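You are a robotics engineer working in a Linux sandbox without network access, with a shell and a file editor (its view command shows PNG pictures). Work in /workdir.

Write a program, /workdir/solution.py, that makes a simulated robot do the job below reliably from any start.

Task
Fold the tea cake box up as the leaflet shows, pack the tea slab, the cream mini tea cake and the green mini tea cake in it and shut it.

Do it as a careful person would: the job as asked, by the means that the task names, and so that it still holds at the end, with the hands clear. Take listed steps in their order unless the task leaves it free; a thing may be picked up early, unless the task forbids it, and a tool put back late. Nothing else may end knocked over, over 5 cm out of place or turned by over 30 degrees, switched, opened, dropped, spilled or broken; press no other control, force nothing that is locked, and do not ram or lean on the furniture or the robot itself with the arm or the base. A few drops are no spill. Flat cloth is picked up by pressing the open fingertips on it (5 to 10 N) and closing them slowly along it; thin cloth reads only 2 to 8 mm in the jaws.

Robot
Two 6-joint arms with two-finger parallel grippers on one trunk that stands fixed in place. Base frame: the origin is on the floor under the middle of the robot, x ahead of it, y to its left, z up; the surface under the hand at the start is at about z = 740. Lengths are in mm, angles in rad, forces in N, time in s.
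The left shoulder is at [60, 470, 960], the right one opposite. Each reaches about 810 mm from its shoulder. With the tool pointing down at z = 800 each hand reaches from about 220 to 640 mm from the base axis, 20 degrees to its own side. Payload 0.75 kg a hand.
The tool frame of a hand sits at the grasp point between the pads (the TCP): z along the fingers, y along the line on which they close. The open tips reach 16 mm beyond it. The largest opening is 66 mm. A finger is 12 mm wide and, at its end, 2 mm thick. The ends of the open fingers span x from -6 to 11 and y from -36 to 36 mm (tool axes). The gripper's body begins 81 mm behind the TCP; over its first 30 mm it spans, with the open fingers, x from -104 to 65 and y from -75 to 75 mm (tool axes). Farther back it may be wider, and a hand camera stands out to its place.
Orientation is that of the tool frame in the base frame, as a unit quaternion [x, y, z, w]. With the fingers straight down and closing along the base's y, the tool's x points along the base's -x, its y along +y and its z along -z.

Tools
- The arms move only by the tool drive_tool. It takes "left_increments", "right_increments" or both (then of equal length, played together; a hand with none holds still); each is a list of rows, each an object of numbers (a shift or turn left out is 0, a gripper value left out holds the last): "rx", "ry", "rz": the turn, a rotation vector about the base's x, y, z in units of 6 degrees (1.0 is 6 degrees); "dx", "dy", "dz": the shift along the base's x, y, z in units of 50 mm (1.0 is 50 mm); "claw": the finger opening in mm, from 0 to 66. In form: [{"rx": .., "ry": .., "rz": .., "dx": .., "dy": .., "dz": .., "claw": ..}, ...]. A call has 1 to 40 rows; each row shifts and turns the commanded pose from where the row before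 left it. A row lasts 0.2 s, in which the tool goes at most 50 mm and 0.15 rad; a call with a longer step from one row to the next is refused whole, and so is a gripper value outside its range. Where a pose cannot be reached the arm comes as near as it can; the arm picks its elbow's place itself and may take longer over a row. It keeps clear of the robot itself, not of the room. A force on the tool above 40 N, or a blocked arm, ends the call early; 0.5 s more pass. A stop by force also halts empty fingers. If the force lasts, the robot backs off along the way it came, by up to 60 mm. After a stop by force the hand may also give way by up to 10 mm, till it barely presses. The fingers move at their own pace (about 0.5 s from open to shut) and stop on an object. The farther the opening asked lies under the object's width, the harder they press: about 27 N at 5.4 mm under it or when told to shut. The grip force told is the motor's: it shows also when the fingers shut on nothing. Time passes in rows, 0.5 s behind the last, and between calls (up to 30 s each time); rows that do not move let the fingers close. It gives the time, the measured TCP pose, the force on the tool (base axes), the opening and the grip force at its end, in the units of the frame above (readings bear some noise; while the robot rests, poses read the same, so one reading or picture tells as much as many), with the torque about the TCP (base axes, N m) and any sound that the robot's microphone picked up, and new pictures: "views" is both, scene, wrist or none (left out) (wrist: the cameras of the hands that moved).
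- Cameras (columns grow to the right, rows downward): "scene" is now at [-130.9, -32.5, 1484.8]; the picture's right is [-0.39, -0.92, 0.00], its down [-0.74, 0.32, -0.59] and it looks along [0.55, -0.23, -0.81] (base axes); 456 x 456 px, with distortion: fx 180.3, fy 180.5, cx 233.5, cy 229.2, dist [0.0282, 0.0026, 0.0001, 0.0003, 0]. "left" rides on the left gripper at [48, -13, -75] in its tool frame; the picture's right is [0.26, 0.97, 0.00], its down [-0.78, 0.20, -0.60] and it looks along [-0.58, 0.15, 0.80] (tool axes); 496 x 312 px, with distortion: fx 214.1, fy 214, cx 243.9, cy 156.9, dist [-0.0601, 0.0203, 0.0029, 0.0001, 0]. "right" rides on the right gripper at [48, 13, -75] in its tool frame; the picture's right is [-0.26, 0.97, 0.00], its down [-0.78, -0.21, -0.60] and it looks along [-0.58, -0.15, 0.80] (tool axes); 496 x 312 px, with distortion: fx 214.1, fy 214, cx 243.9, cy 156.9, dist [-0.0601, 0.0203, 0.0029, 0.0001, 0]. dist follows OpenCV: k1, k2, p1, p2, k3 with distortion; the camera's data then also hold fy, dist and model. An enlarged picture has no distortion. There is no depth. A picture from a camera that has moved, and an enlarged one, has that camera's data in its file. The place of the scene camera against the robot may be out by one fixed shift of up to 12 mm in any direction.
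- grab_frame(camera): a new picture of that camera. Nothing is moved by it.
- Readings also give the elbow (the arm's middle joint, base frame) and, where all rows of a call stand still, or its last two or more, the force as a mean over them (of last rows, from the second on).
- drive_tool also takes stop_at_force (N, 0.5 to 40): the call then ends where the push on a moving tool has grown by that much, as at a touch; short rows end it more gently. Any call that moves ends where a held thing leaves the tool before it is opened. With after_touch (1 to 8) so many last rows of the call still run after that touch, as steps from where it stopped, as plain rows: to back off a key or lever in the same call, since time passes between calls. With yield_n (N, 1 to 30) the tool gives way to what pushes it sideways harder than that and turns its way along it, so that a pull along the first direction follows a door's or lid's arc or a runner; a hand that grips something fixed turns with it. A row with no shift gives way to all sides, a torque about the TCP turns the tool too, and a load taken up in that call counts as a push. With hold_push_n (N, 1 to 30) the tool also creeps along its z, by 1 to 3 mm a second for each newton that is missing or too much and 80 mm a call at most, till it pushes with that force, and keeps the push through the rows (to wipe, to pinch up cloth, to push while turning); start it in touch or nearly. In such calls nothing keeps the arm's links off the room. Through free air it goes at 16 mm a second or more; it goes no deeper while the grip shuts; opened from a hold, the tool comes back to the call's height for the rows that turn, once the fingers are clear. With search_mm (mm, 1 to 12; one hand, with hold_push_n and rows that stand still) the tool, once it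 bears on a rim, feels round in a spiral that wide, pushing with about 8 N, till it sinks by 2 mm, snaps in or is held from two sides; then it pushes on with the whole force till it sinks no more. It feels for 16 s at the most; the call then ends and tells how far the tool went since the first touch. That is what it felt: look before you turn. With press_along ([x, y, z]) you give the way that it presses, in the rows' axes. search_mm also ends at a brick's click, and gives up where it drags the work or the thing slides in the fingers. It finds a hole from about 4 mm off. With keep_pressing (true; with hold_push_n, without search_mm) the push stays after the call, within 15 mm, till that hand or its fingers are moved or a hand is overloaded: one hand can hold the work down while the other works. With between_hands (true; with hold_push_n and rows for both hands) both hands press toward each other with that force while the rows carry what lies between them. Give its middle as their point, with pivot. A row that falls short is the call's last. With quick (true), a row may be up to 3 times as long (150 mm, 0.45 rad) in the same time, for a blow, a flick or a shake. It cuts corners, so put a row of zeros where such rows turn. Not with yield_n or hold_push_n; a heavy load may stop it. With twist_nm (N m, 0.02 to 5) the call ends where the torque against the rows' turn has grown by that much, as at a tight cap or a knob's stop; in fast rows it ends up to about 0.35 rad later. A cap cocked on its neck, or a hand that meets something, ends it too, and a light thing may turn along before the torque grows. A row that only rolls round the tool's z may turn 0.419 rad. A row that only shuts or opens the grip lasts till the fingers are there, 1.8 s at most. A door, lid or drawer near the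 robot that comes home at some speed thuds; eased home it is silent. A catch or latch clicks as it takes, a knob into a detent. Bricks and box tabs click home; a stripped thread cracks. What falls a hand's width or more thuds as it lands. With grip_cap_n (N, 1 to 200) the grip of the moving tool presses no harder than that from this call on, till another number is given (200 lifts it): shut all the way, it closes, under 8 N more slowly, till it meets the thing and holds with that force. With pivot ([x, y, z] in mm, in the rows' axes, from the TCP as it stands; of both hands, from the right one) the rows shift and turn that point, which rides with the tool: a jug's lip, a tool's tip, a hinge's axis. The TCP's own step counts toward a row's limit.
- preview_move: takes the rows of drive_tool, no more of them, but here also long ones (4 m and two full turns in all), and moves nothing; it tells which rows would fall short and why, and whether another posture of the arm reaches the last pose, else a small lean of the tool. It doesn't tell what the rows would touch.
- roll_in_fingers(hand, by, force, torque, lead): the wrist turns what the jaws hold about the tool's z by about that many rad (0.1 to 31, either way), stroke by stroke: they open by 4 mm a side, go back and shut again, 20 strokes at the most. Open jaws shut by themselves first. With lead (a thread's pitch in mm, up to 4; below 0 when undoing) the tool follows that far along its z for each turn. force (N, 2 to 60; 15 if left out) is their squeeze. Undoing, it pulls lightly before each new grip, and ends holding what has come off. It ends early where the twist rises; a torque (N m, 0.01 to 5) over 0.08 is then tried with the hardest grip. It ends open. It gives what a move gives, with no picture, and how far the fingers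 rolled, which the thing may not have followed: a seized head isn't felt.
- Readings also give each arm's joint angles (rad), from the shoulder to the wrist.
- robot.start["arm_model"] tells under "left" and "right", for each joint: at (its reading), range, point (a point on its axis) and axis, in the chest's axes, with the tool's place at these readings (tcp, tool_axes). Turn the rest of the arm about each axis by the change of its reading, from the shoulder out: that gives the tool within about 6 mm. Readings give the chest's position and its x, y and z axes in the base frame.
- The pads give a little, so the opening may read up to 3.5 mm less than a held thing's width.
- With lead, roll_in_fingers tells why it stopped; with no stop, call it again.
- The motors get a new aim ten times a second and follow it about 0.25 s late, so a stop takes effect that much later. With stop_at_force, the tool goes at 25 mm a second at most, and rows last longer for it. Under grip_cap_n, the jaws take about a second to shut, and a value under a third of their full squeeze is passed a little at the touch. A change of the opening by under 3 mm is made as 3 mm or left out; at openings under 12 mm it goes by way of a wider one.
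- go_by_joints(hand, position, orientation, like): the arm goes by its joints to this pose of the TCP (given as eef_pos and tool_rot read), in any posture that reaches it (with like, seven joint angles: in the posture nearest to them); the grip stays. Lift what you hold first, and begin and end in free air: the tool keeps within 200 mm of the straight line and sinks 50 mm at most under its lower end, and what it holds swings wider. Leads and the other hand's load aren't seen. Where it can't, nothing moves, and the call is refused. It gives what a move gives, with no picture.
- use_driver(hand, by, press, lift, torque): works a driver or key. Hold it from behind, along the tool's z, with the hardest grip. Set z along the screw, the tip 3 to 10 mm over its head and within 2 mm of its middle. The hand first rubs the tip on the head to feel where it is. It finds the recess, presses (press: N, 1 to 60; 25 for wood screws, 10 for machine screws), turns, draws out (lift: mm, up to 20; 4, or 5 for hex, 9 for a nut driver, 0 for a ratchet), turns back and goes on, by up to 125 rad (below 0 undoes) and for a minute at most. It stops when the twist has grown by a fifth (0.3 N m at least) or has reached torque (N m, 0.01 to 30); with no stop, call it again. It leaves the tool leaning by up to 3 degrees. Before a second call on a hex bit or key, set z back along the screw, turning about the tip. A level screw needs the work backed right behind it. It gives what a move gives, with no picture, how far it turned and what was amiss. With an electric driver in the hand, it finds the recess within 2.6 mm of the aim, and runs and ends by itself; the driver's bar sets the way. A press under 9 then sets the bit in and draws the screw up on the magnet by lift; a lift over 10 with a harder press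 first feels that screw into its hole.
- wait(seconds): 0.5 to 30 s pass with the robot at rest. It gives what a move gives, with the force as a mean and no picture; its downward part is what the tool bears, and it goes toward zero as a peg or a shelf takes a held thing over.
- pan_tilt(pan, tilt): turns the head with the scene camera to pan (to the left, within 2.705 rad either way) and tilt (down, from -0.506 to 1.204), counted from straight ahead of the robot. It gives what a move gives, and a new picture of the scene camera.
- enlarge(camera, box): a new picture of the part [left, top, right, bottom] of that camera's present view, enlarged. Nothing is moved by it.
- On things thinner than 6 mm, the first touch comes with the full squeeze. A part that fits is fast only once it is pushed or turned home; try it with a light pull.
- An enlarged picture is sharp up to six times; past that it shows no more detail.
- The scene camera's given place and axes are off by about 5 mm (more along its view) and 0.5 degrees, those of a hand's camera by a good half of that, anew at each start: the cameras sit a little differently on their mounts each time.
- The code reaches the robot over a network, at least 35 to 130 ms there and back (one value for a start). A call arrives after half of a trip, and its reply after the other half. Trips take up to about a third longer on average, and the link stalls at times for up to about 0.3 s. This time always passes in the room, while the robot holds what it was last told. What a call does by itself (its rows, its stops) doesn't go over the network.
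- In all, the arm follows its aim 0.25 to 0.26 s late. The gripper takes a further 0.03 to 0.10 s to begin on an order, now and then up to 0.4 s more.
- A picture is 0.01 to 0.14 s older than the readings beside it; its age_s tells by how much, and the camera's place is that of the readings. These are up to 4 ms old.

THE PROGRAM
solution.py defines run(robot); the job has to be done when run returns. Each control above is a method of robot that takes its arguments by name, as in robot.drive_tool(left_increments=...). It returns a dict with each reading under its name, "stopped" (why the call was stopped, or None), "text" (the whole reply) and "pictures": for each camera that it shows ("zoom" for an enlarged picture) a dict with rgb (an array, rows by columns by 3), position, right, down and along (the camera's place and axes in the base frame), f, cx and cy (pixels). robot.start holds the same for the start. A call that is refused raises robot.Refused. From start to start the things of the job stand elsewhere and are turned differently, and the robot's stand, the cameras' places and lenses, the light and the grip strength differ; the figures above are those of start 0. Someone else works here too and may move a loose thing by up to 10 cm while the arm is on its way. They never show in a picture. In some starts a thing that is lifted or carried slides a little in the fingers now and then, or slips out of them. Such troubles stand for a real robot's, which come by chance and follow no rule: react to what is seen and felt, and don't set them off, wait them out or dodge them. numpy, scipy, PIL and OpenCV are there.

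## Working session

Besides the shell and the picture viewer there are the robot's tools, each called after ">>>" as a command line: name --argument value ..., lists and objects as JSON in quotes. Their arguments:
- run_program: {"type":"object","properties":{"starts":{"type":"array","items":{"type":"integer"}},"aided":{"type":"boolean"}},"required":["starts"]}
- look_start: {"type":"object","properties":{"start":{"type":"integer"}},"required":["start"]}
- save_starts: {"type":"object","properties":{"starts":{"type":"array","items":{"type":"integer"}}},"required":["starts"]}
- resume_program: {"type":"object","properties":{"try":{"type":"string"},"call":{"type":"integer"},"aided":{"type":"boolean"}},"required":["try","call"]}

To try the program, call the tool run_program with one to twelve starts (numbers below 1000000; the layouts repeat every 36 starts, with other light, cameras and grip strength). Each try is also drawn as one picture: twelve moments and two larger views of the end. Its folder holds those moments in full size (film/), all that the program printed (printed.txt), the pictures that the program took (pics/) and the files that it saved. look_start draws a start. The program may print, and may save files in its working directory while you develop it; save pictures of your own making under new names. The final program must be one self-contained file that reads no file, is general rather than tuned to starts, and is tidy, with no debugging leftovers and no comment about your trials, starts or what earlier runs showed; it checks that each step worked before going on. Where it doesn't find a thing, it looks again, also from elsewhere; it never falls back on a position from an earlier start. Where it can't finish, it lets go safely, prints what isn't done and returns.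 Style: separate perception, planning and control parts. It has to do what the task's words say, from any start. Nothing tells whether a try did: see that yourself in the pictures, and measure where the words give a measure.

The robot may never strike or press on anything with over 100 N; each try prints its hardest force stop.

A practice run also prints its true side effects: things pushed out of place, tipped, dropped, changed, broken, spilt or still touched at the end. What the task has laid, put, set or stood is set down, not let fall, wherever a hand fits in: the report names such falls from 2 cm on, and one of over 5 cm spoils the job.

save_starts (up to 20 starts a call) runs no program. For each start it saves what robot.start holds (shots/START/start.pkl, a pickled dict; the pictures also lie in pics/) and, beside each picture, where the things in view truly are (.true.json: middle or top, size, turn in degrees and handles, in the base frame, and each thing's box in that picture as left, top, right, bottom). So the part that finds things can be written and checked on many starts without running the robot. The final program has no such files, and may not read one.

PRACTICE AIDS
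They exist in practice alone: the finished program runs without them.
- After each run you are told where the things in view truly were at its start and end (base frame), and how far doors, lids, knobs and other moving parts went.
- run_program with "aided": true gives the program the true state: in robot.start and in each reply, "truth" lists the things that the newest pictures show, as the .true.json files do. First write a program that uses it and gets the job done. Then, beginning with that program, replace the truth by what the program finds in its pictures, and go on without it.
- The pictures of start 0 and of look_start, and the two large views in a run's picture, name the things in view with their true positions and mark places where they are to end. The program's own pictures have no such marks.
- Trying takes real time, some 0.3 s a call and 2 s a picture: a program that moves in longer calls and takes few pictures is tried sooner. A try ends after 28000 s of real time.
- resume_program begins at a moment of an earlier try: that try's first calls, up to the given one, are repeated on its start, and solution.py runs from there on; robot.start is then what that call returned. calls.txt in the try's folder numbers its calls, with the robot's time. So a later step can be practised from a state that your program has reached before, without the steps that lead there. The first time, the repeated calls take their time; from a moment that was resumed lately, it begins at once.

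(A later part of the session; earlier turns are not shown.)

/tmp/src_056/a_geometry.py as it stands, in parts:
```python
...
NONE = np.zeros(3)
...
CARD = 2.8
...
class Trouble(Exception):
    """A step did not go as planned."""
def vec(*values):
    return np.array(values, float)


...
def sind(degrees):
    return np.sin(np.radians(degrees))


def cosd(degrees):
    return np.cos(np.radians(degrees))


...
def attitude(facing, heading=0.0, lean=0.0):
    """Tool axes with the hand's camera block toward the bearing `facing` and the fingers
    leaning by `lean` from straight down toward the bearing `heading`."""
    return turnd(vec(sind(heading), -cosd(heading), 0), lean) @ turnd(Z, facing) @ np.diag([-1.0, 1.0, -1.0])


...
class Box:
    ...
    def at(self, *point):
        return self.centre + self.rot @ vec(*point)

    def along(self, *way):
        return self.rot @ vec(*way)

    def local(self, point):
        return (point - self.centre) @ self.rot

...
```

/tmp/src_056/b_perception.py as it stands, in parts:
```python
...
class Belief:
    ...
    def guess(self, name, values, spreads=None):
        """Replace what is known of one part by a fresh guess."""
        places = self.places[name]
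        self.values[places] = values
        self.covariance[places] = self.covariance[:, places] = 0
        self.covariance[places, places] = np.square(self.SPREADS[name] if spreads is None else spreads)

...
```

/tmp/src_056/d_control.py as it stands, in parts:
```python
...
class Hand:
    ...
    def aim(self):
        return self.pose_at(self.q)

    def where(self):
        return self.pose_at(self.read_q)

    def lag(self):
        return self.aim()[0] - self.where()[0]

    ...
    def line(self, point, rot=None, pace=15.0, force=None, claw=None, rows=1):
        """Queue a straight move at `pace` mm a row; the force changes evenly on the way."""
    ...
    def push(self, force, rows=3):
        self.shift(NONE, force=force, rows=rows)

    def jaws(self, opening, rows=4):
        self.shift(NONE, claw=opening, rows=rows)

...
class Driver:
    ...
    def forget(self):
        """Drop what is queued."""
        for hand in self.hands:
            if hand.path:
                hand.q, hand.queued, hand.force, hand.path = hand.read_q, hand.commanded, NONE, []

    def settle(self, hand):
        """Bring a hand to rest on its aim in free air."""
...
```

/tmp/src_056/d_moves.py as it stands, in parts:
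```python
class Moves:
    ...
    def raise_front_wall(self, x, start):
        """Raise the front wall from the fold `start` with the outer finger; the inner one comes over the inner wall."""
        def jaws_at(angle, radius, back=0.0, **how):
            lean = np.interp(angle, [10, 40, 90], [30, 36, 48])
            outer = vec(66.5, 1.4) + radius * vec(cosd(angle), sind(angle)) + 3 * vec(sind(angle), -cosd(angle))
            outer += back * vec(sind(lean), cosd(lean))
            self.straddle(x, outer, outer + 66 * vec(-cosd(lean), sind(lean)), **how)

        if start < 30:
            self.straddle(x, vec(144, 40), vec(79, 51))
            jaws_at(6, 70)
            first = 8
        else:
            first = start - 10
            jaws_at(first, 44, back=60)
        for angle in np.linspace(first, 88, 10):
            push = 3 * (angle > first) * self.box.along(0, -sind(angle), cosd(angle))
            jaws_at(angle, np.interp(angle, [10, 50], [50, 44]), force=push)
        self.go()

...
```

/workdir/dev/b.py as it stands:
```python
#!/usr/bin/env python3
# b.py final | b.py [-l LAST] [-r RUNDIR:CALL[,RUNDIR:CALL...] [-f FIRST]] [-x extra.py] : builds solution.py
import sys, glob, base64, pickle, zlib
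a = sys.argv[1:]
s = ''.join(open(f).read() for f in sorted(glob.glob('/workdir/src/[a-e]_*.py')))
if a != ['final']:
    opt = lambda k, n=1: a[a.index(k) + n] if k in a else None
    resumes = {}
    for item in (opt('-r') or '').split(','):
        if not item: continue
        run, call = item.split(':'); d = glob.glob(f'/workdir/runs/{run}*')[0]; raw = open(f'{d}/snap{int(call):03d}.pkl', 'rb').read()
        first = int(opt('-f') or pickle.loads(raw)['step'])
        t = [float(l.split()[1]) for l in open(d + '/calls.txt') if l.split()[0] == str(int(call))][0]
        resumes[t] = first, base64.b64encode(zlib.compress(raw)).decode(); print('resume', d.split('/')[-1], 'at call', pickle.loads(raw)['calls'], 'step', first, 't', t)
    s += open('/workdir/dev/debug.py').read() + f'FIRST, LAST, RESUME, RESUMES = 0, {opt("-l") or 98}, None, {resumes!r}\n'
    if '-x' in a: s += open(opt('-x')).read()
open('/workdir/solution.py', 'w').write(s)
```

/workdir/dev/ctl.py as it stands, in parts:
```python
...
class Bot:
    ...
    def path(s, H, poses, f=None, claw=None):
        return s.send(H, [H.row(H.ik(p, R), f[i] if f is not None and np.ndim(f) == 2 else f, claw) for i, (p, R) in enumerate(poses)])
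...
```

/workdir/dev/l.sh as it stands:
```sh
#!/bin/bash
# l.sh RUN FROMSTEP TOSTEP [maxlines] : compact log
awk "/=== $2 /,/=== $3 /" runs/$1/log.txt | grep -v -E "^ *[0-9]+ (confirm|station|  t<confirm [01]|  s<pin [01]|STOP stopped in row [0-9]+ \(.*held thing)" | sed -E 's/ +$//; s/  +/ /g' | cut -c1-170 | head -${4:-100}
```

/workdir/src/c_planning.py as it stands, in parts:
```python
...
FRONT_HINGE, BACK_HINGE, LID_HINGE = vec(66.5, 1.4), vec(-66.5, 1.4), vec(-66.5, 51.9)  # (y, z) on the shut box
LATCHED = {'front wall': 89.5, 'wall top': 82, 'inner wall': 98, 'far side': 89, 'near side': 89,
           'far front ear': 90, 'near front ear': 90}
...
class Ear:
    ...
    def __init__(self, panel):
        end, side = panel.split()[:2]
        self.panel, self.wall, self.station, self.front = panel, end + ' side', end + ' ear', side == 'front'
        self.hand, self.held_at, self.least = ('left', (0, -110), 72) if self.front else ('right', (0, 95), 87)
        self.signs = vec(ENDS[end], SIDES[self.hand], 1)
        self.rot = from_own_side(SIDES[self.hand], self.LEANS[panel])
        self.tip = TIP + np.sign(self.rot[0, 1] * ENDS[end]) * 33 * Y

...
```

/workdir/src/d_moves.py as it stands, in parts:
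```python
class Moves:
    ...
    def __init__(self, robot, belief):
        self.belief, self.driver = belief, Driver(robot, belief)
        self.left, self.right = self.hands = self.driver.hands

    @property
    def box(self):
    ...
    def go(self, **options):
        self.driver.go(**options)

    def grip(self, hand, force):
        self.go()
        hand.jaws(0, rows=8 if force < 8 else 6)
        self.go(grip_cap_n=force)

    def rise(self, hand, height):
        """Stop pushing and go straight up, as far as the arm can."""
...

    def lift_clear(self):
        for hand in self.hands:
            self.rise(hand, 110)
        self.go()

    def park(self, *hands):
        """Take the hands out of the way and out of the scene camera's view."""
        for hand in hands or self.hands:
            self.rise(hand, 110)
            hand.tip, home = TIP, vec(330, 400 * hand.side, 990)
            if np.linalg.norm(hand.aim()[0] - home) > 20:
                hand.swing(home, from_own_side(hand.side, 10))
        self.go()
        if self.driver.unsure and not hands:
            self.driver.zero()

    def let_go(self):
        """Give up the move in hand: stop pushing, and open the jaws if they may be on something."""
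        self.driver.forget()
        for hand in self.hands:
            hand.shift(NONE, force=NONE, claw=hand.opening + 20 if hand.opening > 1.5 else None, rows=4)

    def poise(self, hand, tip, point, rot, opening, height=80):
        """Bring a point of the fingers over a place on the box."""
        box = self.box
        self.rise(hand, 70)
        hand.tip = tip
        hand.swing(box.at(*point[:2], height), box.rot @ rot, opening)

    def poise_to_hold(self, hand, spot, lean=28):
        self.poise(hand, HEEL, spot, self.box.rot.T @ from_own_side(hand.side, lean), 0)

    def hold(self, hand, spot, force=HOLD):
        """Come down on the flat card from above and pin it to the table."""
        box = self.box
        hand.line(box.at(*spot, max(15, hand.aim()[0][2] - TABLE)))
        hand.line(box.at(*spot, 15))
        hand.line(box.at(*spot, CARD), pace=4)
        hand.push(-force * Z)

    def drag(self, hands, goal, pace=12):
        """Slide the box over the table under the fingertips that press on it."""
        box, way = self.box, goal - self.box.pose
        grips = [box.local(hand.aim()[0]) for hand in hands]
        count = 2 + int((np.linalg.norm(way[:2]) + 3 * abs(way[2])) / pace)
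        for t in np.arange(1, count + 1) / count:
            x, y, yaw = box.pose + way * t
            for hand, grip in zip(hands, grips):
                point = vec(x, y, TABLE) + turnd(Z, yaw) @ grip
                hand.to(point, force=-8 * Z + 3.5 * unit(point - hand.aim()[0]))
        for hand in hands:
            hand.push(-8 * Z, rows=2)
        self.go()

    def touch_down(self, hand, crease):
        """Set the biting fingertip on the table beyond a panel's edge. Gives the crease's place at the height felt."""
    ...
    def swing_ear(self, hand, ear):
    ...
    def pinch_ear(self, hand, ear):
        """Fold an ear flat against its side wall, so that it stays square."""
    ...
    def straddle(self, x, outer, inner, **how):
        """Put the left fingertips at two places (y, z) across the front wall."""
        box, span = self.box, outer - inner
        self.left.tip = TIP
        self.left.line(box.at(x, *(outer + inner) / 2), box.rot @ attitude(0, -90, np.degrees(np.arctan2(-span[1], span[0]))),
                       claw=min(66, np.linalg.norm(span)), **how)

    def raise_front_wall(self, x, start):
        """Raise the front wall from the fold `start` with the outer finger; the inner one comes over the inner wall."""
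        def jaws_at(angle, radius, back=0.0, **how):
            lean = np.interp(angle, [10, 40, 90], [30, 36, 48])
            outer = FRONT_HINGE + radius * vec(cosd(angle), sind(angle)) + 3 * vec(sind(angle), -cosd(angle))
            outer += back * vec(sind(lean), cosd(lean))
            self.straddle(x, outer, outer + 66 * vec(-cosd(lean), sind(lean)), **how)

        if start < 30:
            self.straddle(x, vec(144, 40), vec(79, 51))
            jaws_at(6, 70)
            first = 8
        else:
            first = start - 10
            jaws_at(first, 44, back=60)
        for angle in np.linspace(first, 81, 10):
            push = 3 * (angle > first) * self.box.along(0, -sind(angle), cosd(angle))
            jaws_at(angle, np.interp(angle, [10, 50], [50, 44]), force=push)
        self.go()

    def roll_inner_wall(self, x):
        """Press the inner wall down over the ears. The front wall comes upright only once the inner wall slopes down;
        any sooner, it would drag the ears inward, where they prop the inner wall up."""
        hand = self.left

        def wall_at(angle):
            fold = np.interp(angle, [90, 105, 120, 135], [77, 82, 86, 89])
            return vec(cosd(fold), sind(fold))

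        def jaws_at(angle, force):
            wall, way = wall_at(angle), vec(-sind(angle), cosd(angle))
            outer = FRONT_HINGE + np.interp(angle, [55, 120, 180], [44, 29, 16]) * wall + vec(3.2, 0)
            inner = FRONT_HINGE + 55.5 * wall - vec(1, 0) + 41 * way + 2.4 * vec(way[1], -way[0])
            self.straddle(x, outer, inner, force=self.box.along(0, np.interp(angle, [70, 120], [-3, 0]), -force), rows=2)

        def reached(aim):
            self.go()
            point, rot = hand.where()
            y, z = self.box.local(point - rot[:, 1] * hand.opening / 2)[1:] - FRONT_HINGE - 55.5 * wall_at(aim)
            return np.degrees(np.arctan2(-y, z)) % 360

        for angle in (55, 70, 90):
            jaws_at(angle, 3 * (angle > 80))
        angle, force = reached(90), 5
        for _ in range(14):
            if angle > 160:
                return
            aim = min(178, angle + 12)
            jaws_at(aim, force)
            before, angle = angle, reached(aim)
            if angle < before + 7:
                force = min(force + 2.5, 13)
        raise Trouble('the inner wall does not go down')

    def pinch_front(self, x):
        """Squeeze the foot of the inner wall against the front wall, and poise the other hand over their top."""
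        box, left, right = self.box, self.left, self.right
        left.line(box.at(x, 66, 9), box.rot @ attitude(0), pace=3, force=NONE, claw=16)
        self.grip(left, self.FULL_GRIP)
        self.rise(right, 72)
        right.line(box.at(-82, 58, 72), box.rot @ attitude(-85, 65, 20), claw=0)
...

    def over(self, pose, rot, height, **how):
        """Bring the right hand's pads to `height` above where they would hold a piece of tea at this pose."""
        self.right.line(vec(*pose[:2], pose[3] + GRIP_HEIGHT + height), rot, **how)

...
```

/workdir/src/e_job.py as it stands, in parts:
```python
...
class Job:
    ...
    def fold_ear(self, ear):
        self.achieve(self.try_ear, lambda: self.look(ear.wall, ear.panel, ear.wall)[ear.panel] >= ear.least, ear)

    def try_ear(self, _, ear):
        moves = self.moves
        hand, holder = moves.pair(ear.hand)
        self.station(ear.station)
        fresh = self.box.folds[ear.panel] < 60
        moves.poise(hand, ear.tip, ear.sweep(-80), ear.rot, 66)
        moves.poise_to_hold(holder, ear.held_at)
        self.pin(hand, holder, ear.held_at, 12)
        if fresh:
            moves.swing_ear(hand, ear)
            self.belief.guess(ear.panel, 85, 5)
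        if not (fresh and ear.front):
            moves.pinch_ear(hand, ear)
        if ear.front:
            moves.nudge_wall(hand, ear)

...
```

>>> resume_program --try "056_start5" --call 198 --aided true

```text
start 5: the program ran to its end; ended at 594 s after 47 calls; force stops 0; side effects: cake box front is still touched; cake box left side is still touched; picture: runs/058_start5/film.png
truly, at the start (base frame, mm): tea cake box middle [394.0, 104.0, 741.0], turned 177.0 degrees; tea slab middle [381.0, -268.0, 750.0], turned 155.0 degrees; tea cake box inside top [393.0, 102.0, 743.0], turned 177.0 degrees; mini tea cake middle [490.0, -294.0, 750.0], turned -36.0 degrees; mini tea cake middle [350.0, -437.0, 750.0], turned 154.0 degrees; tea cake box back wall middle [389.0, 12.0, 741.0], turned to -0.0 degrees (shut 90.0, open 0.0); tea cake box right back ear middle [268.0, 19.0, 741.0], turned to 0.0 degrees (shut 90.0, open 0.0); tea cake box right side middle [272.0, 110.0, 741.0], turned to 0.0 degrees (shut 90.0, open 0.0); tea cake box lid middle [385.0, -74.0, 741.0], turned to -0.0 degrees (shut 90.0, open 0.0); tea cake box right lid wing middle [274.0, -71.0, 741.0], turned to 0.0 degrees (shut 90.0, open 0.0); tea cake box front wall middle [398.0, 196.0, 741.0], turned to -0.0 degrees (shut 90.0, open 0.0); tea cake box right front ear middle [277.0, 202.0, 741.0], turned to -0.0 degrees (shut 90.0, open 0.0); tea cake box left back ear middle [510.0, 7.0, 741.0], turned to 0.0 degrees (shut 90.0, open 0.0); tea cake box left side middle [515.0, 98.0, 741.0], turned to 0.0 degrees (shut 90.0, open 0.0); tea cake box wall top middle [400.0, 224.0, 741.0], turned to -0.0 degrees (shut 90.0, open 0.0); tea cake box left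 lid wing middle [495.0, -83.0, 741.0], turned to 0.0 degrees (shut 90.0, open 0.0)
truly, at the end (base frame, mm): tea cake box middle [369.0, 376.0, 934.0], turned -105.0 degrees; tea slab middle [339.0, -305.0, 750.0], turned -180.0 degrees; mini tea cake middle [490.0, -294.0, 750.0], turned -36.0 degrees; mini tea cake middle [350.0, -437.0, 750.0], turned 154.0 degrees; tea cake box front wall middle [296.0, 372.0, 967.0], turned to 66.4 degrees (shut 90.0, open 0.0); tea cake box inner wall middle [311.0, 349.0, 994.0], turned to 85.4 degrees (shut 90.0, open 0.0); tea cake box wall top middle [288.0, 358.0, 990.0], turned to 12.0 degrees (shut 90.0, open 0.0); tea cake box left side middle [392.0, 443.0, 1011.0], turned to 78.0 degrees (shut 90.0, open 0.0); tea cake box left back ear middle [446.0, 410.0, 988.0], turned to 94.4 degrees (shut 90.0, open 0.0); tea cake box right front ear middle [292.0, 311.0, 929.0], turned to 85.1 degrees (shut 90.0, open 0.0); tea cake box back wall middle [458.0, 364.0, 918.0], turned to 4.5 degrees (shut 90.0, open 0.0); tea cake box right side middle [350.0, 282.0, 898.0], turned to 82.8 degrees (shut 90.0, open 0.0); tea cake box right back ear middle [415.0, 294.0, 905.0], turned to 95.4 degrees (shut 90.0, open 0.0); tea cake box lid middle [542.0, 346.0, 911.0], turned to 4.2 degrees (shut 90.0, open 0.0); tea cake box left lid wing middle [569.0, 434.0, 973.0], turned to 0.4 degrees (shut 90.0, open 0.0); tea cake box right lid wing middle [522.0, 257.0, 848.0], turned to 0.2 degrees (shut 90.0, open 0.0)
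truly, parts that move: tea cake box back wall turns from 90 (shut) to 0 (open) degrees: -0 at the start, -0.6 to 4.5 on the way, 4.5 at the end; tea cake box right back ear turns from 90 (shut) to 0 (open) degrees: 0 at the start, -48.9 to 172 on the way, 95.4 at the end; tea cake box right side turns from 90 (shut) to 0 (open) degrees: 0 at the start, 0 to 153.6 on the way, 82.8 at the end; tea cake box lid turns from 90 (shut) to 0 (open) degrees: -0 at the start, -0.3 to 4.2 on the way, 4.2 at the end; tea cake box right lid wing turns from 90 (shut) to 0 (open) degrees: 0 at the start, 0 to 0.3 on the way, 0.2 at the end; tea cake box front wall turns from 90 (shut) to 0 (open) degrees: -0 at the start, -0.1 to 90.4 on the way, 66.4 at the end; tea cake box right front ear turns from 90 (shut) to 0 (open) degrees: -0 at the start, -49 to 89.9 on the way, 85.1 at the end; tea cake box left back ear turns from 90 (shut) to 0 (open) degrees: 0 at the start, -30.5 to 172 on the way, 94.4 at the end
226 TROUBLE the inner wall does not go down
244 TROUBLE the box is not to be seen
Stopped, because the box is not to be seen. Not done: roll the front wall over the ears
245 end t=594 fw=0 top=9 inn=87 bw=0 lid=0 flap=0 FS=84 Ffe=76 Fbe=95 Fw=0 NS=84 Nfe=81 Nbe=97 Nw=0
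```

>>> resume_program --try "056_start8" --call 225 --aided true

```text
start 8: the program ran to its end; ended at 666 s after 46 calls; force stops 0; side effects: cake box roll is still touched; picture: runs/059_start8/film.png
truly, at the start (base frame, mm): tea cake box middle [343.0, 135.0, 741.0], turned 179.0 degrees; tea slab middle [426.0, -229.0, 750.0], turned 161.0 degrees; tea cake box inside top [343.0, 133.0, 743.0], turned 179.0 degrees; mini tea cake middle [356.0, -328.0, 750.0], turned 5.0 degrees; mini tea cake middle [311.0, -215.0, 750.0], turned 135.0 degrees; tea cake box back wall middle [341.0, 43.0, 741.0], turned to -0.0 degrees (shut 90.0, open 0.0); tea cake box lid middle [340.0, -43.0, 741.0], turned to -0.0 degrees (shut 90.0, open 0.0); tea cake box left back ear middle [463.0, 42.0, 741.0], turned to 0.0 degrees (shut 90.0, open 0.0); tea cake box right back ear middle [220.0, 46.0, 741.0], turned to 0.0 degrees (shut 90.0, open 0.0); tea cake box lid flap middle [338.0, -125.0, 741.0], turned to 0.0 degrees (shut 90.0, open 0.0); tea cake box left side middle [465.0, 133.0, 741.0], turned to 0.0 degrees (shut 90.0, open 0.0); tea cake box left lid wing middle [450.0, -48.0, 741.0], turned to 0.0 degrees (shut 90.0, open 0.0); tea cake box right side middle [221.0, 137.0, 741.0], turned to 0.0 degrees (shut 90.0, open 0.0); tea cake box right lid wing middle [229.0, -44.0, 741.0], turned to 0.0 degrees (shut 90.0, open 0.0); tea cake box front wall middle [345.0, 227.0, 741.0], turned to -0.0 degrees (shut 90.0, open 0.0); tea cake box wall top middle [345.0, 255.0, 741.0], turned to -0.0 degrees (shut 90.0, open 0.0)
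truly, at the end (base frame, mm): tea cake box middle [380.0, 352.0, 950.0], turned -101.0 degrees; tea slab middle [376.0, -430.0, 750.0], turned 0.0 degrees; tea cake box inside top [382.0, 351.0, 951.0], turned -101.0 degrees; mini tea cake middle [356.0, -328.0, 750.0], turned 5.0 degrees; mini tea cake middle [436.0, -303.0, 750.0], turned 135.0 degrees; tea cake box inner wall middle [318.0, 343.0, 1006.0], turned to 85.3 degrees (shut 90.0, open 0.0); tea cake box front wall middle [305.0, 358.0, 973.0], turned to 70.5 degrees (shut 90.0, open 0.0); tea cake box left side middle [397.0, 435.0, 1006.0], turned to 84.1 degrees (shut 90.0, open 0.0); tea cake box wall top middle [295.0, 350.0, 999.0], turned to 12.5 degrees (shut 90.0, open 0.0); tea cake box left back ear middle [452.0, 397.0, 999.0], turned to 93.1 degrees (shut 90.0, open 0.0); tea cake box right front ear middle [303.0, 290.0, 953.0], turned to 86.9 degrees (shut 90.0, open 0.0); tea cake box back wall middle [470.0, 334.0, 950.0], turned to 3.3 degrees (shut 90.0, open 0.0); tea cake box right side middle [361.0, 252.0, 941.0], turned to 85.4 degrees (shut 90.0, open 0.0); tea cake box right back ear middle [426.0, 266.0, 952.0], turned to 94.2 degrees (shut 90.0, open 0.0); tea cake box lid middle [555.0, 316.0, 957.0], turned to 2.8 degrees (shut 90.0, open 0.0); tea cake box left lid wing middle [577.0, 418.0, 994.0], turned to 1.1 degrees (shut 90.0, open 0.0)
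truly, parts that move: tea cake box back wall turns from 90 (shut) to 0 (open) degrees: -0 at the start, -0.6 to 3.6 on the way, 3.3 at the end; tea cake box lid turns from 90 (shut) to 0 (open) degrees: -0 at the start, -0.3 to 3.3 on the way, 2.8 at the end; tea cake box left back ear turns from 90 (shut) to 0 (open) degrees: 0 at the start, -45.7 to 172 on the way, 93.1 at the end; tea cake box right back ear turns from 90 (shut) to 0 (open) degrees: 0 at the start, -66.5 to 172 on the way, 94.2 at the end; tea cake box lid flap turns from 90 (shut) to 0 (open) degrees: 0 at the start, 0 to 0.3 on the way, 0.3 at the end; tea cake box left side turns from 90 (shut) to 0 (open) degrees: 0 at the start, 0 to 152.7 on the way, 84.1 at the end; tea cake box left lid wing turns from 90 (shut) to 0 (open) degrees: 0 at the start, 0 to 1.2 on the way, 1.1 at the end; tea cake box right side turns from 90 (shut) to 0 (open) degrees: 0 at the start, 0 to 159.7 on the way, 85.4 at the end
251 TROUBLE the inner wall does not go down
270 TROUBLE the box is not to be seen
Stopped, because the box is not to be seen. Not done: roll the front wall over the ears
271 end t=666 fw=0 top=8 inn=86 bw=0 lid=0 flap=0 FS=84 Ffe=77 Fbe=94 Fw=0 NS=84 Nfe=82 Nbe=96 Nw=0
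```

```bash
cd /workdir; dev/l.sh 057_start1 9 10 50; dev/l.sh 058_start5 9 10 28;  dev/l.sh 059_start8 9 10 26
```

```text
242 === 9 roll the front wall over the ears t=571
245 pin R[-8,-32,3] e[-4,4,0] F[-3,-4,29] o0
247 nudge_wall L[118,16,76] e[1,1,0] F[0,0,-4] o66 FS=81
248 nudge_wall L[-117,13,76] e[0,-2,0] F[1,0,-3] o66 NS=84
249 grip L[58,123,33] e[0,0,1] F[0,-1,2] o45
250 grip L[57,124,32] e[-1,1,0] F[-2,1,5] o2 inn=82 top=8
251 lift_front_wall L[58,115,54] e[0,1,0] F[0,-1,2] o66 inn=67 fw=13
252 raise_front_wall L[58,58,67] e[0,5,-1] F[-1,4,2] o66 top=9 Nfe=86 fw=74 Ffe=84 NS=81 FS=74
253 roll_inner_wall L[57,51,53] e[-1,-6,6] F[-3,3,7] o47 inn=75 Nfe=89 fw=87 Ffe=98
254 roll_inner_wall L[57,50,52] e[-1,-7,5] F[-3,2,8] o47 inn=76 fw=88 Ffe=100 FS=75
255 roll_inner_wall L[57,49,50] e[-1,-7,4] F[-3,1,9] o47 inn=78 fw=89 Ffe=102
256 roll_inner_wall L[57,48,49] e[-1,-8,4] F[1,-1,11] o46 inn=80 Ffe=103 FS=77
257 roll_inner_wall L[57,47,47] e[-1,-8,3] F[1,-2,13] o46 inn=82 Nfe=92 fw=91 Ffe=105 FS=78
258 roll_inner_wall L[57,46,46] e[-1,-8,3] F[0,-2,13] o46 inn=83 Nfe=103 fw=92 Ffe=107 FS=79
259 roll_inner_wall L[57,46,45] e[-1,-8,3] F[1,-2,14] o46 inn=85 Nfe=108 Ffe=108 FS=80
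260 roll_inner_wall L[57,46,44] e[-1,-8,4] F[-2,0,14] o46 inn=86
261 roll_inner_wall L[57,46,44] e[-1,-8,4] F[-2,0,15] o45 inn=87 FS=81
262 roll_inner_wall L[57,46,43] e[-1,-7,4] F[0,-1,14] o45 inn=88 top=10
263 roll_inner_wall L[57,46,43] e[-1,-7,3] F[-2,1,15] o45 Ffe=108 NS=82 FS=82
264 roll_inner_wall L[57,46,42] e[-1,-7,3] F[-2,2,16] o45 inn=89 top=11 Nfe=107
265 roll_inner_wall L[57,47,42] e[-1,-6,3] F[-1,0,15] o45 inn=91 NS=84 FS=84
266 roll_inner_wall L[57,47,41] e[-1,-6,3] F[0,0,14] o44 inn=93 Nfe=106 Ffe=106
267 roll_inner_wall L[57,47,40] e[-1,-5,3] F[-1,0,14] o43 inn=94 NS=85 FS=85
267 TROUBLE the inner wall does not go down
272 t<look 0.93/391 [385.2 35.7 -2.7] err [ 0.2 -1.3 0.3] fw=52(52) FS=82(81) NS=83(84) inn=85 top=10 Nfe=82 fw=52 Ffe=80 NS=84 FS=81 box=[385, 37, -3]
275 green cake scene 0.78/29 [ 517.3 -306.3 2.1 739.9] shift [-0.3 0.2 0.2 -0.1] true [ 517. -306. 750.] -139.0
279 drag L[-3,-12,1] e[-2,2,-1] F[4,-6,2] o0 R[9,-216,3] e[0,1,0] F[-2,-4,13] o0 fw=51 box=[386, 48, -1]
281 t<look 0.93/399 [385.8 47.7 -0.6] err [-0.2 -0.3 0.4]
284 pin R[-7,-33,3] e[-3,3,0] F[-2,-3,27] o0
286 nudge_wall L[117,17,75] e[0,2,-1] F[1,0,-3] o66
287 nudge_wall L[-118,13,76] e[-1,-2,0] F[0,0,-4] o66
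288 raise_front_wall L[52,52,66] e[-6,-1,-2] F[-2,3,2] o66 inn=84 Nfe=88 fw=80 Ffe=87 NS=82 FS=78
289 roll_inner_wall L[54,53,48] e[-4,-4,1] F[-3,3,5] o46 inn=86 fw=82 Ffe=90
290 roll_inner_wall L[55,50,45] e[-3,-5,1] F[-4,3,6] o45 inn=90 Nfe=88 fw=85 Ffe=94 FS=80
291 roll_inner_wall L[54,48,43] e[-4,-6,2] F[-3,1,9] o45 inn=91 fw=88 Ffe=99 FS=81
292 roll_inner_wall L[51,52,31] e[-7,-1,-8] F[-2,1,2] o44 inn=110 top=12 Nfe=90 fw=89 Ffe=90 NS=83 FS=84
293 roll_inner_wall L[51,49,27] e[-7,-3,-5] F[-4,2,8] o38 inn=113 top=16
294 roll_inner_wall L[51,51,25] e[-7,-2,-3] F[-5,4,11] o33 inn=116 top=22 NS=84
295 roll_inner_wall L[51,52,23] e[-7,-3,-2] F[-5,4,12] o30 inn=117 top=27 Nfe=90 fw=90 Ffe=90 NS=85 FS=85
296 roll_inner_wall L[52,55,16] e[-6,-2,-7] F[-3,3,9] o27 inn=122 top=32 NS=86 FS=86
297 roll_inner_wall L[52,58,13] e[-6,-2,-7] F[-4,4,8] o21 inn=124 top=39
298 roll_inner_wall L[52,62,11] e[-6,0,-8] F[-5,4,10] o16 top=50 NS=87 FS=87
299 grip L[51,59,8] e[-7,-7,-1] F[5,-7,1] o16 inn=121 top=49
300 grip L[51,63,8] e[-7,-3,-1] F[3,-5,-1] o8 top=58
301 pinch_front R[-85,61,76] e[-3,3,4] F[-3,-8,1] o0 top=59 box=[389, 51, -1]
302 s<try_front 0.94/117 [388.7 50.4 -0.5] err [-0.3 -0.6 0.5]
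306 grip R[-84,53,53] e[-2,-5,-1] F[-1,2,32] o0 inn=120
307 grip L[52,63,9] e[-3,0,0] F[3,-2,0] o8 top=61 box=[390, 51, -1] TILT 1
308 latch L[52,63,10] e[-4,0,0] F[-1,0,-2] o30 inn=91 top=76 NS=89 FS=89
309 grip R[-84,51,51] e[-2,-7,-3] F[0,3,34] o0
199 === 9 roll the front wall over the ears t=490
202 pin R[-8,-31,4] e[-4,5,1] F[-3,-3,26] o0
204 nudge_wall L[118,18,76] e[1,3,0] F[0,0,-3] o66 FS=80
205 nudge_wall L[-117,16,77] e[0,1,1] F[0,0,-3] o66 NS=83
206 grip L[59,126,34] e[1,3,2] F[2,-1,1] o45
207 grip L[59,124,33] e[1,1,1] F[0,-3,4] o2 inn=82 top=7
208 lift_front_wall L[59,118,54] e[1,4,0] F[0,-1,1] o66 inn=67 top=8 fw=14
209 raise_front_wall L[60,57,70] e[2,4,2] F[1,3,2] o66 inn=68 top=9 Nfe=86 fw=75 Ffe=84 NS=80 FS=73
210 roll_inner_wall L[60,53,62] e[2,-4,15] F[-7,7,18] o46 Nfe=88 fw=83 Ffe=88
211 roll_inner_wall L[58,56,57] e[0,-2,6] F[6,-4,2] o50 inn=74 top=7 fw=81 Ffe=87
212 roll_inner_wall L[58,57,56] e[0,-1,5] F[-4,4,7] o47 inn=76 FS=75
213 roll_inner_wall L[58,54,53] e[0,-3,4] F[-2,1,12] o48 inn=79 fw=82 Ffe=90
214 roll_inner_wall L[57,52,51] e[-1,-5,3] F[-1,0,14] o48 inn=81 fw=85 Ffe=94 FS=76
215 roll_inner_wall L[57,51,49] e[-1,-5,4] F[-1,0,14] o48 inn=84 Ffe=95 FS=77
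216 roll_inner_wall L[57,50,48] e[-1,-5,3] F[1,-1,13] o46 inn=87 fw=87 Ffe=96 FS=78
217 roll_inner_wall L[57,49,45] e[-1,-6,2] F[-1,0,12] o46 inn=90 top=8 Nfe=89 fw=88 Ffe=99 FS=80
218 roll_inner_wall L[58,48,44] e[0,-5,3] F[-1,-1,12] o44 inn=93 FS=81
219 roll_inner_wall L[58,49,39] e[0,-4,-1] F[-1,-2,10] o44 inn=102 fw=90 Ffe=90 FS=82
220 roll_inner_wall L[57,51,36] e[-1,-2,-1] F[0,0,9] o42 inn=104 top=14 NS=82
221 roll_inner_wall L[57,52,33] e[-1,-1,0] F[-2,2,14] o40 inn=107 top=17
222 roll_inner_wall L[57,51,31] e[-1,-1,0] F[-2,1,13] o37 inn=109 top=20 NS=83 FS=83
224 roll_inner_wall L[53,52,17] e[-5,-1,-11] F[-2,0,6] o36 inn=119 top=26 NS=85 FS=85
226 roll_inner_wall L[50,57,7] e[-8,0,-16] F[-2,0,1] o25 inn=127 top=31 fw=90 NS=87 FS=87 box=[378, 52, 0]
226 TROUBLE the inner wall does not go down
234 t<look FAIL 0.00/0 [379.7 48.7 -1. ] err [ 1.7 -305.3 -92. ] fw=66(79) FS=90(87) NS=63(87) inn=114 top=4 fw=79 lid=2 Ffe=88 bw=2 box=[378, 354, 91] TILT 4
236 t<find_box FAIL 0.37/200 [626.7 458. 89. ] err [248.7 104. -2. ] fw=1(79) FS=-7(87) NS=95(87) box=[378, 354, 91] TILT 4
239 t<find_box FAIL 0.37/202 [635.4 453.6 88.7] err [256.4 100.6 -1.3] fw=2(79) FS=-5(88) NS=96(88) box=[379, 353, 90] TILT 4
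243 t<find_box FAIL 0.36/199 [624.1 462.1 88.8] err [244.1 110.1 -1.2] fw=2(79) FS=-8(88) NS=97(88) box=[380, 352, 90] TILT 4
226 === 9 roll the front wall over the ears t=562
229 pin R[-3,-34,3] e[1,2,0] F[-2,-4,25] o0
231 nudge_wall L[115,16,78] e[-2,1,2] F[0,0,-4] o66 FS=83
232 nudge_wall L[-120,14,78] e[-3,-1,2] F[0,1,-4] o66 NS=85
233 grip L[57,124,36] e[-1,1,4] F[1,-1,2] o45
234 grip L[57,123,34] e[-1,0,2] F[0,-1,5] o2 inn=82 top=8
235 lift_front_wall L[57,114,57] e[-1,0,3] F[1,-1,2] o66 inn=67 fw=15 FS=82
236 raise_front_wall L[55,54,71] e[-3,0,3] F[0,2,2] o66 top=9 fw=78 Nfe=88 Ffe=86 NS=83 FS=76
237 roll_inner_wall L[55,50,61] e[-3,-8,14] F[-5,7,15] o46 inn=68 fw=87 Nfe=89 Ffe=90
238 roll_inner_wall L[55,54,62] e[-3,-4,11] F[1,1,8] o46 fw=82 Ffe=87
239 roll_inner_wall L[55,55,62] e[-3,-3,11] F[2,1,10] o48 fw=80 Nfe=88
240 roll_inner_wall L[56,58,62] e[-2,0,9] F[1,2,13] o48 inn=70 fw=76 Ffe=85
241 roll_inner_wall L[51,61,53] e[-7,2,-1] F[0,2,4] o49 inn=85 top=10 fw=70 Nfe=86 Ffe=83
242 roll_inner_wall L[50,54,49] e[-8,-4,0] F[-2,3,11] o48 fw=79 Nfe=88 Ffe=96
243 roll_inner_wall L[50,50,47] e[-8,-6,2] F[-1,0,10] o48 inn=88 fw=84 Nfe=88 Ffe=104 FS=78
244 roll_inner_wall L[50,49,45] e[-8,-5,2] F[-2,0,12] o46 inn=91 fw=85 Ffe=106 FS=81
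245 roll_inner_wall L[50,47,43] e[-8,-6,3] F[-3,0,13] o46 inn=92 fw=88 Ffe=109 FS=83
246 roll_inner_wall L[50,47,42] e[-8,-7,3] F[-3,1,12] o46 inn=93 fw=89 Nfe=89 Ffe=111 FS=84
247 roll_inner_wall L[50,50,33] e[-8,-3,-5] F[0,-1,3] o44 inn=107 top=12 fw=88 Ffe=89 FS=86
248 roll_inner_wall L[48,54,25] e[-10,2,-8] F[-4,3,6] o39 inn=120 top=17 fw=90 NS=85
249 roll_inner_wall L[48,52,22] e[-10,-3,-4] F[-5,3,9] o32 top=22
250 roll_inner_wall L[48,54,20] e[-10,-3,-4] F[-5,3,9] o27 inn=125 top=26 NS=86
251 roll_inner_wall L[48,57,18] e[-10,-2,-3] F[-6,6,12] o23 top=33
251 TROUBLE the inner wall does not go down
260 t<look FAIL 0.00/0 [348.1 49.1 -1. ] err [ -25.9 -304.9 -82. ] fw=102(86) FS=87(88) NS=63(88) inn=119 top=16 fw=86 lid=3 bw=3 NS=88 FS=88 box=[374, 354, 81] TILT 16
262 t<find_box FAIL 0.24/138 [590.7 438. 80.7] err [215.7 84. -0.3] fw=4(86) FS=-8(88) NS=77(88) box=[375, 354, 81] TILT 16
```

```bash
cd /workdir; dev/l.sh 056_start5 3 9 80 | cut -c1-150
```

```text
106 === 3 fold the far back ear in t=239
113 drag L[-45,49,3] e[-3,2,0] F[3,-2,3] o0 R[-53,-231,4] e[-3,-1,1] F[2,2,4] o0 Nfe=-34 box=[376, 58, 0]
115 t<look 1.01/436 [377.2 56.1 0.1] err [ 1.2 -1.9 0.1]
118 pin L[0,94,3] e[0,-1,0] F[-2,5,18] o0
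120 swing_ear R[55,-41,72] e[-1,2,-1] F[0,0,-4] o66 Fbe=78
121 pinch_ear R[94,-21,30] e[0,0,4] F[-11,-14,6] o9 Fbe=172 FS=90
122 pinch_ear R[87,-80,75] e[-1,0,1] F[0,0,-3] o64 Fbe=95 FS=79
127 t<look 1.00/447 [378.3 55.2 0. ] err [ 1.3 -1.8 0. ] FS=80(79) Fbe=96(95)
127 === 4 fold the far front ear in t=294
130 pin R[-3,-108,4] e[-3,2,1] F[-4,-6,17] o0
132 swing_ear L[55,45,74] e[-1,2,1] F[0,1,-3] o66 FS=66 Ffe=76
133 nudge_wall L[117,16,77] e[0,1,1] F[0,1,-4] o66 FS=80
138 t<look 1.00/462 [379.8 56.6 0.1] err [ 1.8 -1.4 0.1] FS=82(80) Ffe=76(75) box=[378, 58, 0]
138 === 5 fold the near back ear in t=326
141 pin L[-1,96,3] e[-1,1,0] F[-5,6,20] o0
143 swing_ear R[-54,-44,74] e[1,-1,1] F[0,0,-3] o66 Nbe=83
144 pinch_ear R[-93,-20,29] e[1,1,3] F[1,-1,3] o9 Nbe=172 NS=89
145 pinch_ear R[-89,-80,75] e[-1,0,1] F[-2,0,-4] o64 Nbe=96 NS=82
150 t<look 1.00/448 [380.3 56.1 0.1] err [ 1.3 -1.9 0.1] NS=81(82) Nbe=97(96)
150 === 6 fold the near front ear in t=365
153 pin R[-3,-107,4] e[-3,3,1] F[-4,-3,15] o0
155 swing_ear L[-54,45,75] e[1,2,2] F[-1,0,-4] o66 NS=75 Nfe=81
156 nudge_wall L[-117,16,77] e[0,1,1] F[-1,1,-3] o66 NS=83
161 t<look 1.00/469 [381. 57. 0.2] err [ 2. -2. 0.2] NS=82(83) Nfe=81(80)
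161 === 7 bend the inner wall up t=400
168 drag L[-4,42,3] e[-1,2,0] F[-3,3,10] o0 R[-5,-238,4] e[-2,0,1] F[2,4,2] o0 box=[377, 49, 0]
170 t<look 1.00/485 [378.9 47.6 -0.1] err [ 1.9 -1.4 -0.1]
173 pin R[4,83,5] e[-2,2,2] F[1,1,18] o0
175 touch_down L[25,180,1] e[1,0,3] F[-1,2,9] o35
176 bite L[24,170,0] e[0,-2,0] F[-2,15,10] o37 R[4,83,4] e[-2,2,2] F[1,-7,21] o0
177 pry L[25,161,27] e[1,-2,2] F[-4,19,1] o38 top=15 inn=17
178 pry L[25,157,33] e[1,-4,4] F[-5,17,4] o37 inn=25
179 pry L[25,153,37] e[1,-6,6] F[-5,15,5] o37 inn=32
180 pry L[25,146,43] e[1,-11,9] F[-4,12,6] o36 top=13 inn=46
185 t<look 1.00/482 [377.6 47.4 -0.7] err [ 1.6 -1.6 -0.7] fw=-0(0) inn=17(17) FS=82(80) NS=82(83) top=-0 inn=17
185 === 8 crease the inner wall t=453
188 pin R[-3,-37,4] e[-3,3,1] F[-2,-2,20] o0
190 touch_down L[1,183,0] e[1,3,3] F[-1,2,11] o35 top=-2 inn=10
191 bite L[0,167,0] e[0,-5,0] F[1,4,0] o36 R[-3,-37,4] e[-3,3,1] F[-4,-9,22] o0 top=-1 inn=16
192 push_over L[3,87,6] e[3,8,-1] F[-2,9,18] o36 R[-3,-37,4] e[-3,3,1] F[-2,-3,22] o0 top=26 inn=154
193 push_over L[-1,163,97] e[-1,3,2] F[6,-4,-2] o35 R[-3,-37,4] e[-3,3,1] F[-2,-2,23] o0 NS=79 FS=73 top=10 inn=85
198 t<look 1.00/442 [379.2 48.5 -0.7] err [ 1.2 -1.5 -0.7] fw=0(0) inn=86(85) FS=74(73) NS=78(79)
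198 === 9 roll the front wall over the ears t=489
```

```bash
cd /workdir
python3 - <<'EOF'
import sys; sys.path.insert(0,'dev'); from sub import sub
s=open('src/d_moves.py').read()
a=s.index('    def roll_inner_wall'); b=s.index('    def over(self, pose')
s=s[:a]+'''    def roll_inner_wall(self, x):
        """Press the inner wall down over the ears, keeping the inner fingertip near its free edge."""
        hand, root = self.left, vec(65.5, 57)

        def jaws_at(angle, force):
            inner = root + np.interp(angle, [55, 90], [44, 42]) * vec(-sind(angle), cosd(angle))
            self.straddle(x, vec(70, np.interp(angle, [55, 120, 180], [45, 30, 17])),
                          inner + 2.4 * vec(cosd(angle), sind(angle)),
                          force=self.box.along(0, np.interp(angle, [70, 120], [-3, 0]), -force), rows=2)

        def reached():
            self.go()
            point, rot = hand.where()
            y, z = self.box.local(point - rot[:, 1] * hand.opening / 2)[1:] - root
            return np.degrees(np.arctan2(-y, z)) % 360

        self.driver.clicks = 0
        for angle in (55, 70, 90):
            jaws_at(angle, 3 * (angle > 80))
        angle, force = reached(), 6
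        while angle < 158:
            if force > 16:
                raise Trouble('the inner wall does not go down')
            jaws_at(min(178, angle + 13), force)
            before, angle = angle, reached()
            force += 2 * (angle < before + 4)

    def pinch_front(self, x):
        """Squeeze the foot of the inner wall against the front wall, and poise the other hand over their top."""
        box, left, right = self.box, self.left, self.right
        left.line(box.at(x, 66, 9), box.rot @ attitude(0), pace=3, force=NONE, claw=16)
        self.grip(left, self.FULL_GRIP)
        self.rise(right, 72)
        right.line(box.at(*RIDGE, 72), box.rot @ attitude(-85, 65, 15))
        self.go()

    def latch(self):
        """The right hand presses the wall's top down while the left one lets the tabs slide over their slots."""
        box, left, right = self.box, self.left, self.right
        right.line(box.at(*RIDGE, 62))
        self.driver.settle(right)
        right.line(box.at(*RIDGE, 54.5), force=-27 * Z, rows=6)
        for _ in range(4):
            self.grip(left, self.FULL_GRIP)
            if right.lag()[2] > 10:
                raise Trouble('the fingertip slipped off the front wall')
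            left.jaws(30)
            self.go()
            if self.driver.clicks > 1:
                right.push(NONE)
                left.jaws(60)
                return self.go()
        raise Trouble('the tabs do not click into their slots')

'''+s[b:]
a=s.index('    def lift_clear'); b=s.index('    def park(')
s=s[:a]+'''    def lift_clear(self):
        """Raise the hands; one that pins the box goes last, so that the other cannot carry it along."""
        for hand in self.hands:
            if hand not in self.pins:
                self.rise(hand, 110)
        self.go()
        for hand in self.pins:
            self.rise(hand, 110)
        self.pins = {}
        self.go()

'''+s[b:]
a=s.index('    def let_go'); b=s.index('    def poise(')
s=s[:a]+'''    def let_go(self):
        """Give up the move in hand: stop pushing, pin the box again, and open the jaws if they may be on something."""
        self.driver.forget()
        for hand in self.hands:
            hand.push(NONE)
        for hand, spot in self.pins.items():
            if np.linalg.norm(hand.aim()[0] - self.box.at(*spot, CARD)) > 30:
                self.poise_to_hold(hand, spot, 32)
            self.hold(hand, spot, 10)
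        self.go()
        for hand in self.hands:
            if hand.opening > 1.5:
                hand.jaws(66)
        self.go()

'''+s[b:]
open('src/d_moves.py','w').write(s)
sub('src/d_moves.py',("np.linspace(first, 81, 10)","np.linspace(first, 88, 10)"),
("        self.left, self.right = self.hands = self.driver.hands\n","        self.left, self.right = self.hands = self.driver.hands\n        self.pins = {}  # the hands that hold the box down, and where\n"),
("        box = self.box\n        hand.line(box.at(*spot, max(15","        box, self.pins[hand] = self.box, spot\n        hand.line(box.at(*spot, max(15"),
("            hand.push(-8 * Z, rows=2)\n        self.go()\n","            hand.push(-8 * Z, rows=2)\n        self.pins = {}\n        self.go()\n"))
sub('src/c_planning.py',("LATCHED = {","RIDGE = (-82, 60)  # where a fingertip presses the top of the front wall\nLATCHED = {"),
("        self.hand, self.held_at, self.least = ('left', (0, -110), 72) if self.front else ('right', (0, 95), 87)\n","        self.hand, self.held_at = ('left', (0, -110)) if self.front else ('right', (0, 95))\n"))
sub('src/e_job.py',(">= ear.least, ear)",">= 87, ear)"),
("""        if fresh:
            moves.swing_ear(hand, ear)
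            self.belief.guess(ear.panel, 85, 5)
        if not (fresh and ear.front):
            moves.pinch_ear(hand, ear)
""","""        if self.box.folds[ear.panel] < 60:
            moves.swing_ear(hand, ear)
        moves.pinch_ear(hand, ear)
        self.belief.guess(ear.panel, 94, 5)
"""),("        fresh = self.box.folds[ear.panel] < 60\n",""))
EOF
grep -n "===" runs/056_start1/log.txt | head -6; grep -n "===" runs/056_start8/log.txt | head -6; timeout 500 python3 dev/dry.py 5 8 | tail -20
```

```text
1:  1 === 0 find the things t=1
14: 39 === 1 fold the far side wall t=95
70:123 === 2 fold the near side wall t=265
89:149 === 3 fold the far back ear in t=326
103:170 === 4 fold the far front ear in t=380
111:181 === 5 fold the near back ear in t=412
1:  1 === 0 find the things t=1
10: 39 === 1 fold the far side wall t=95
49: 98 === 2 fold the near side wall t=228
70:125 === 3 fold the far back ear in t=291
85:146 === 4 fold the far front ear in t=347
93:157 === 5 fold the near back ear in t=378
== layout 5 [393.7 103.8  -2.9]
   TROUBLE step 9 the tabs do not click into their slots
The box is folded, packed and shut.
   calls 272 pics 97 time 804 [[324, 55, 0], [416, 55, 0], [343, 55, 0], [393, 55, 0], [350, 47, 0], [332, 115, 0], [403, 115, 0], [388, 45, 0]]
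    7:bite<pry hands=8; 7:pry<try_fold hands=8; 7:pry<try_fold hands=12; 7:pry<try_fold hands=13; 7:pry<try_fold hands=14; 7:pry<try_fold hands=9; 7:lift_clear<fold hands=14; 9:roll_inner_wall<try_front hands=15; 9:roll_inner_wall<try_front hands=10; 9:grip<pinch_front hands=10; 9:pinch_front<try_front hands=15; 9:let_go<withdraw hands=9
== layout 8 [343. 135.  -1.]
   TROUBLE step 9 the tabs do not click into their slots
The box is folded, packed and shut.
   calls 284 pics 101 time 838 [[316, 55, 0], [412, 55, 0], [336, 55, 0], [393, 55, 0], [345, 47, 0], [326, 115, 0], [403, 115, 0], [380, 45, 0]]
    1:touch_down<try_fold stand=9; 1:bite<pry stand=9; 1:bite<push_over stand=9; 7:bite<pry hands=8; 7:pry<try_fold hands=8; 7:pry<try_fold hands=12; 7:pry<try_fold hands=13; 7:pry<try_fold hands=14; 7:pry<try_fold hands=9; 7:lift_clear<fold hands=14; 9:nudge_wall<try_front plate=6; 9:roll_inner_wall<try_front hands=15; 9:roll_inner_wall<try_front hands=10; 9:grip<pinch_front hands=10; 9:pinch_front<try_front hands=15; 9:let_go<withdraw hands=9; 13:park<look stand=8
```

```bash
cd /workdir; python3 - <<'EOF'
import sys; sys.path.insert(0,'dev'); from sub import sub
sub('src/d_moves.py',("""        for hand in self.hands:
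            hand.push(NONE)
        for hand, spot in self.pins.items():
            if np.linalg.norm(hand.aim()[0] - self.box.at(*spot, CARD)) > 30:
                self.poise_to_hold(hand, spot, 32)
            self.hold(hand, spot, 10)
        self.go()
""","""        for hand in self.hands:
            hand.push(NONE)
        for hand, spot in self.pins.items():
            if np.linalg.norm(hand.aim()[0] - self.box.at(*spot, CARD)) > 30:
                self.poise_to_hold(hand, spot, 32)
                self.hold(hand, spot, 0)
            hand.push(-10 * Z)
        self.go()
"""))
EOF
python3 dev/b.py -l 9 -r 056_start1:170,056_start5:127,056_start8:146
```

```text
resume 056_start1 at call 170 step 4 t 380.4
resume 056_start5 at call 127 step 4 t 294.4
resume 056_start8 at call 146 step 4 t 346.7
```

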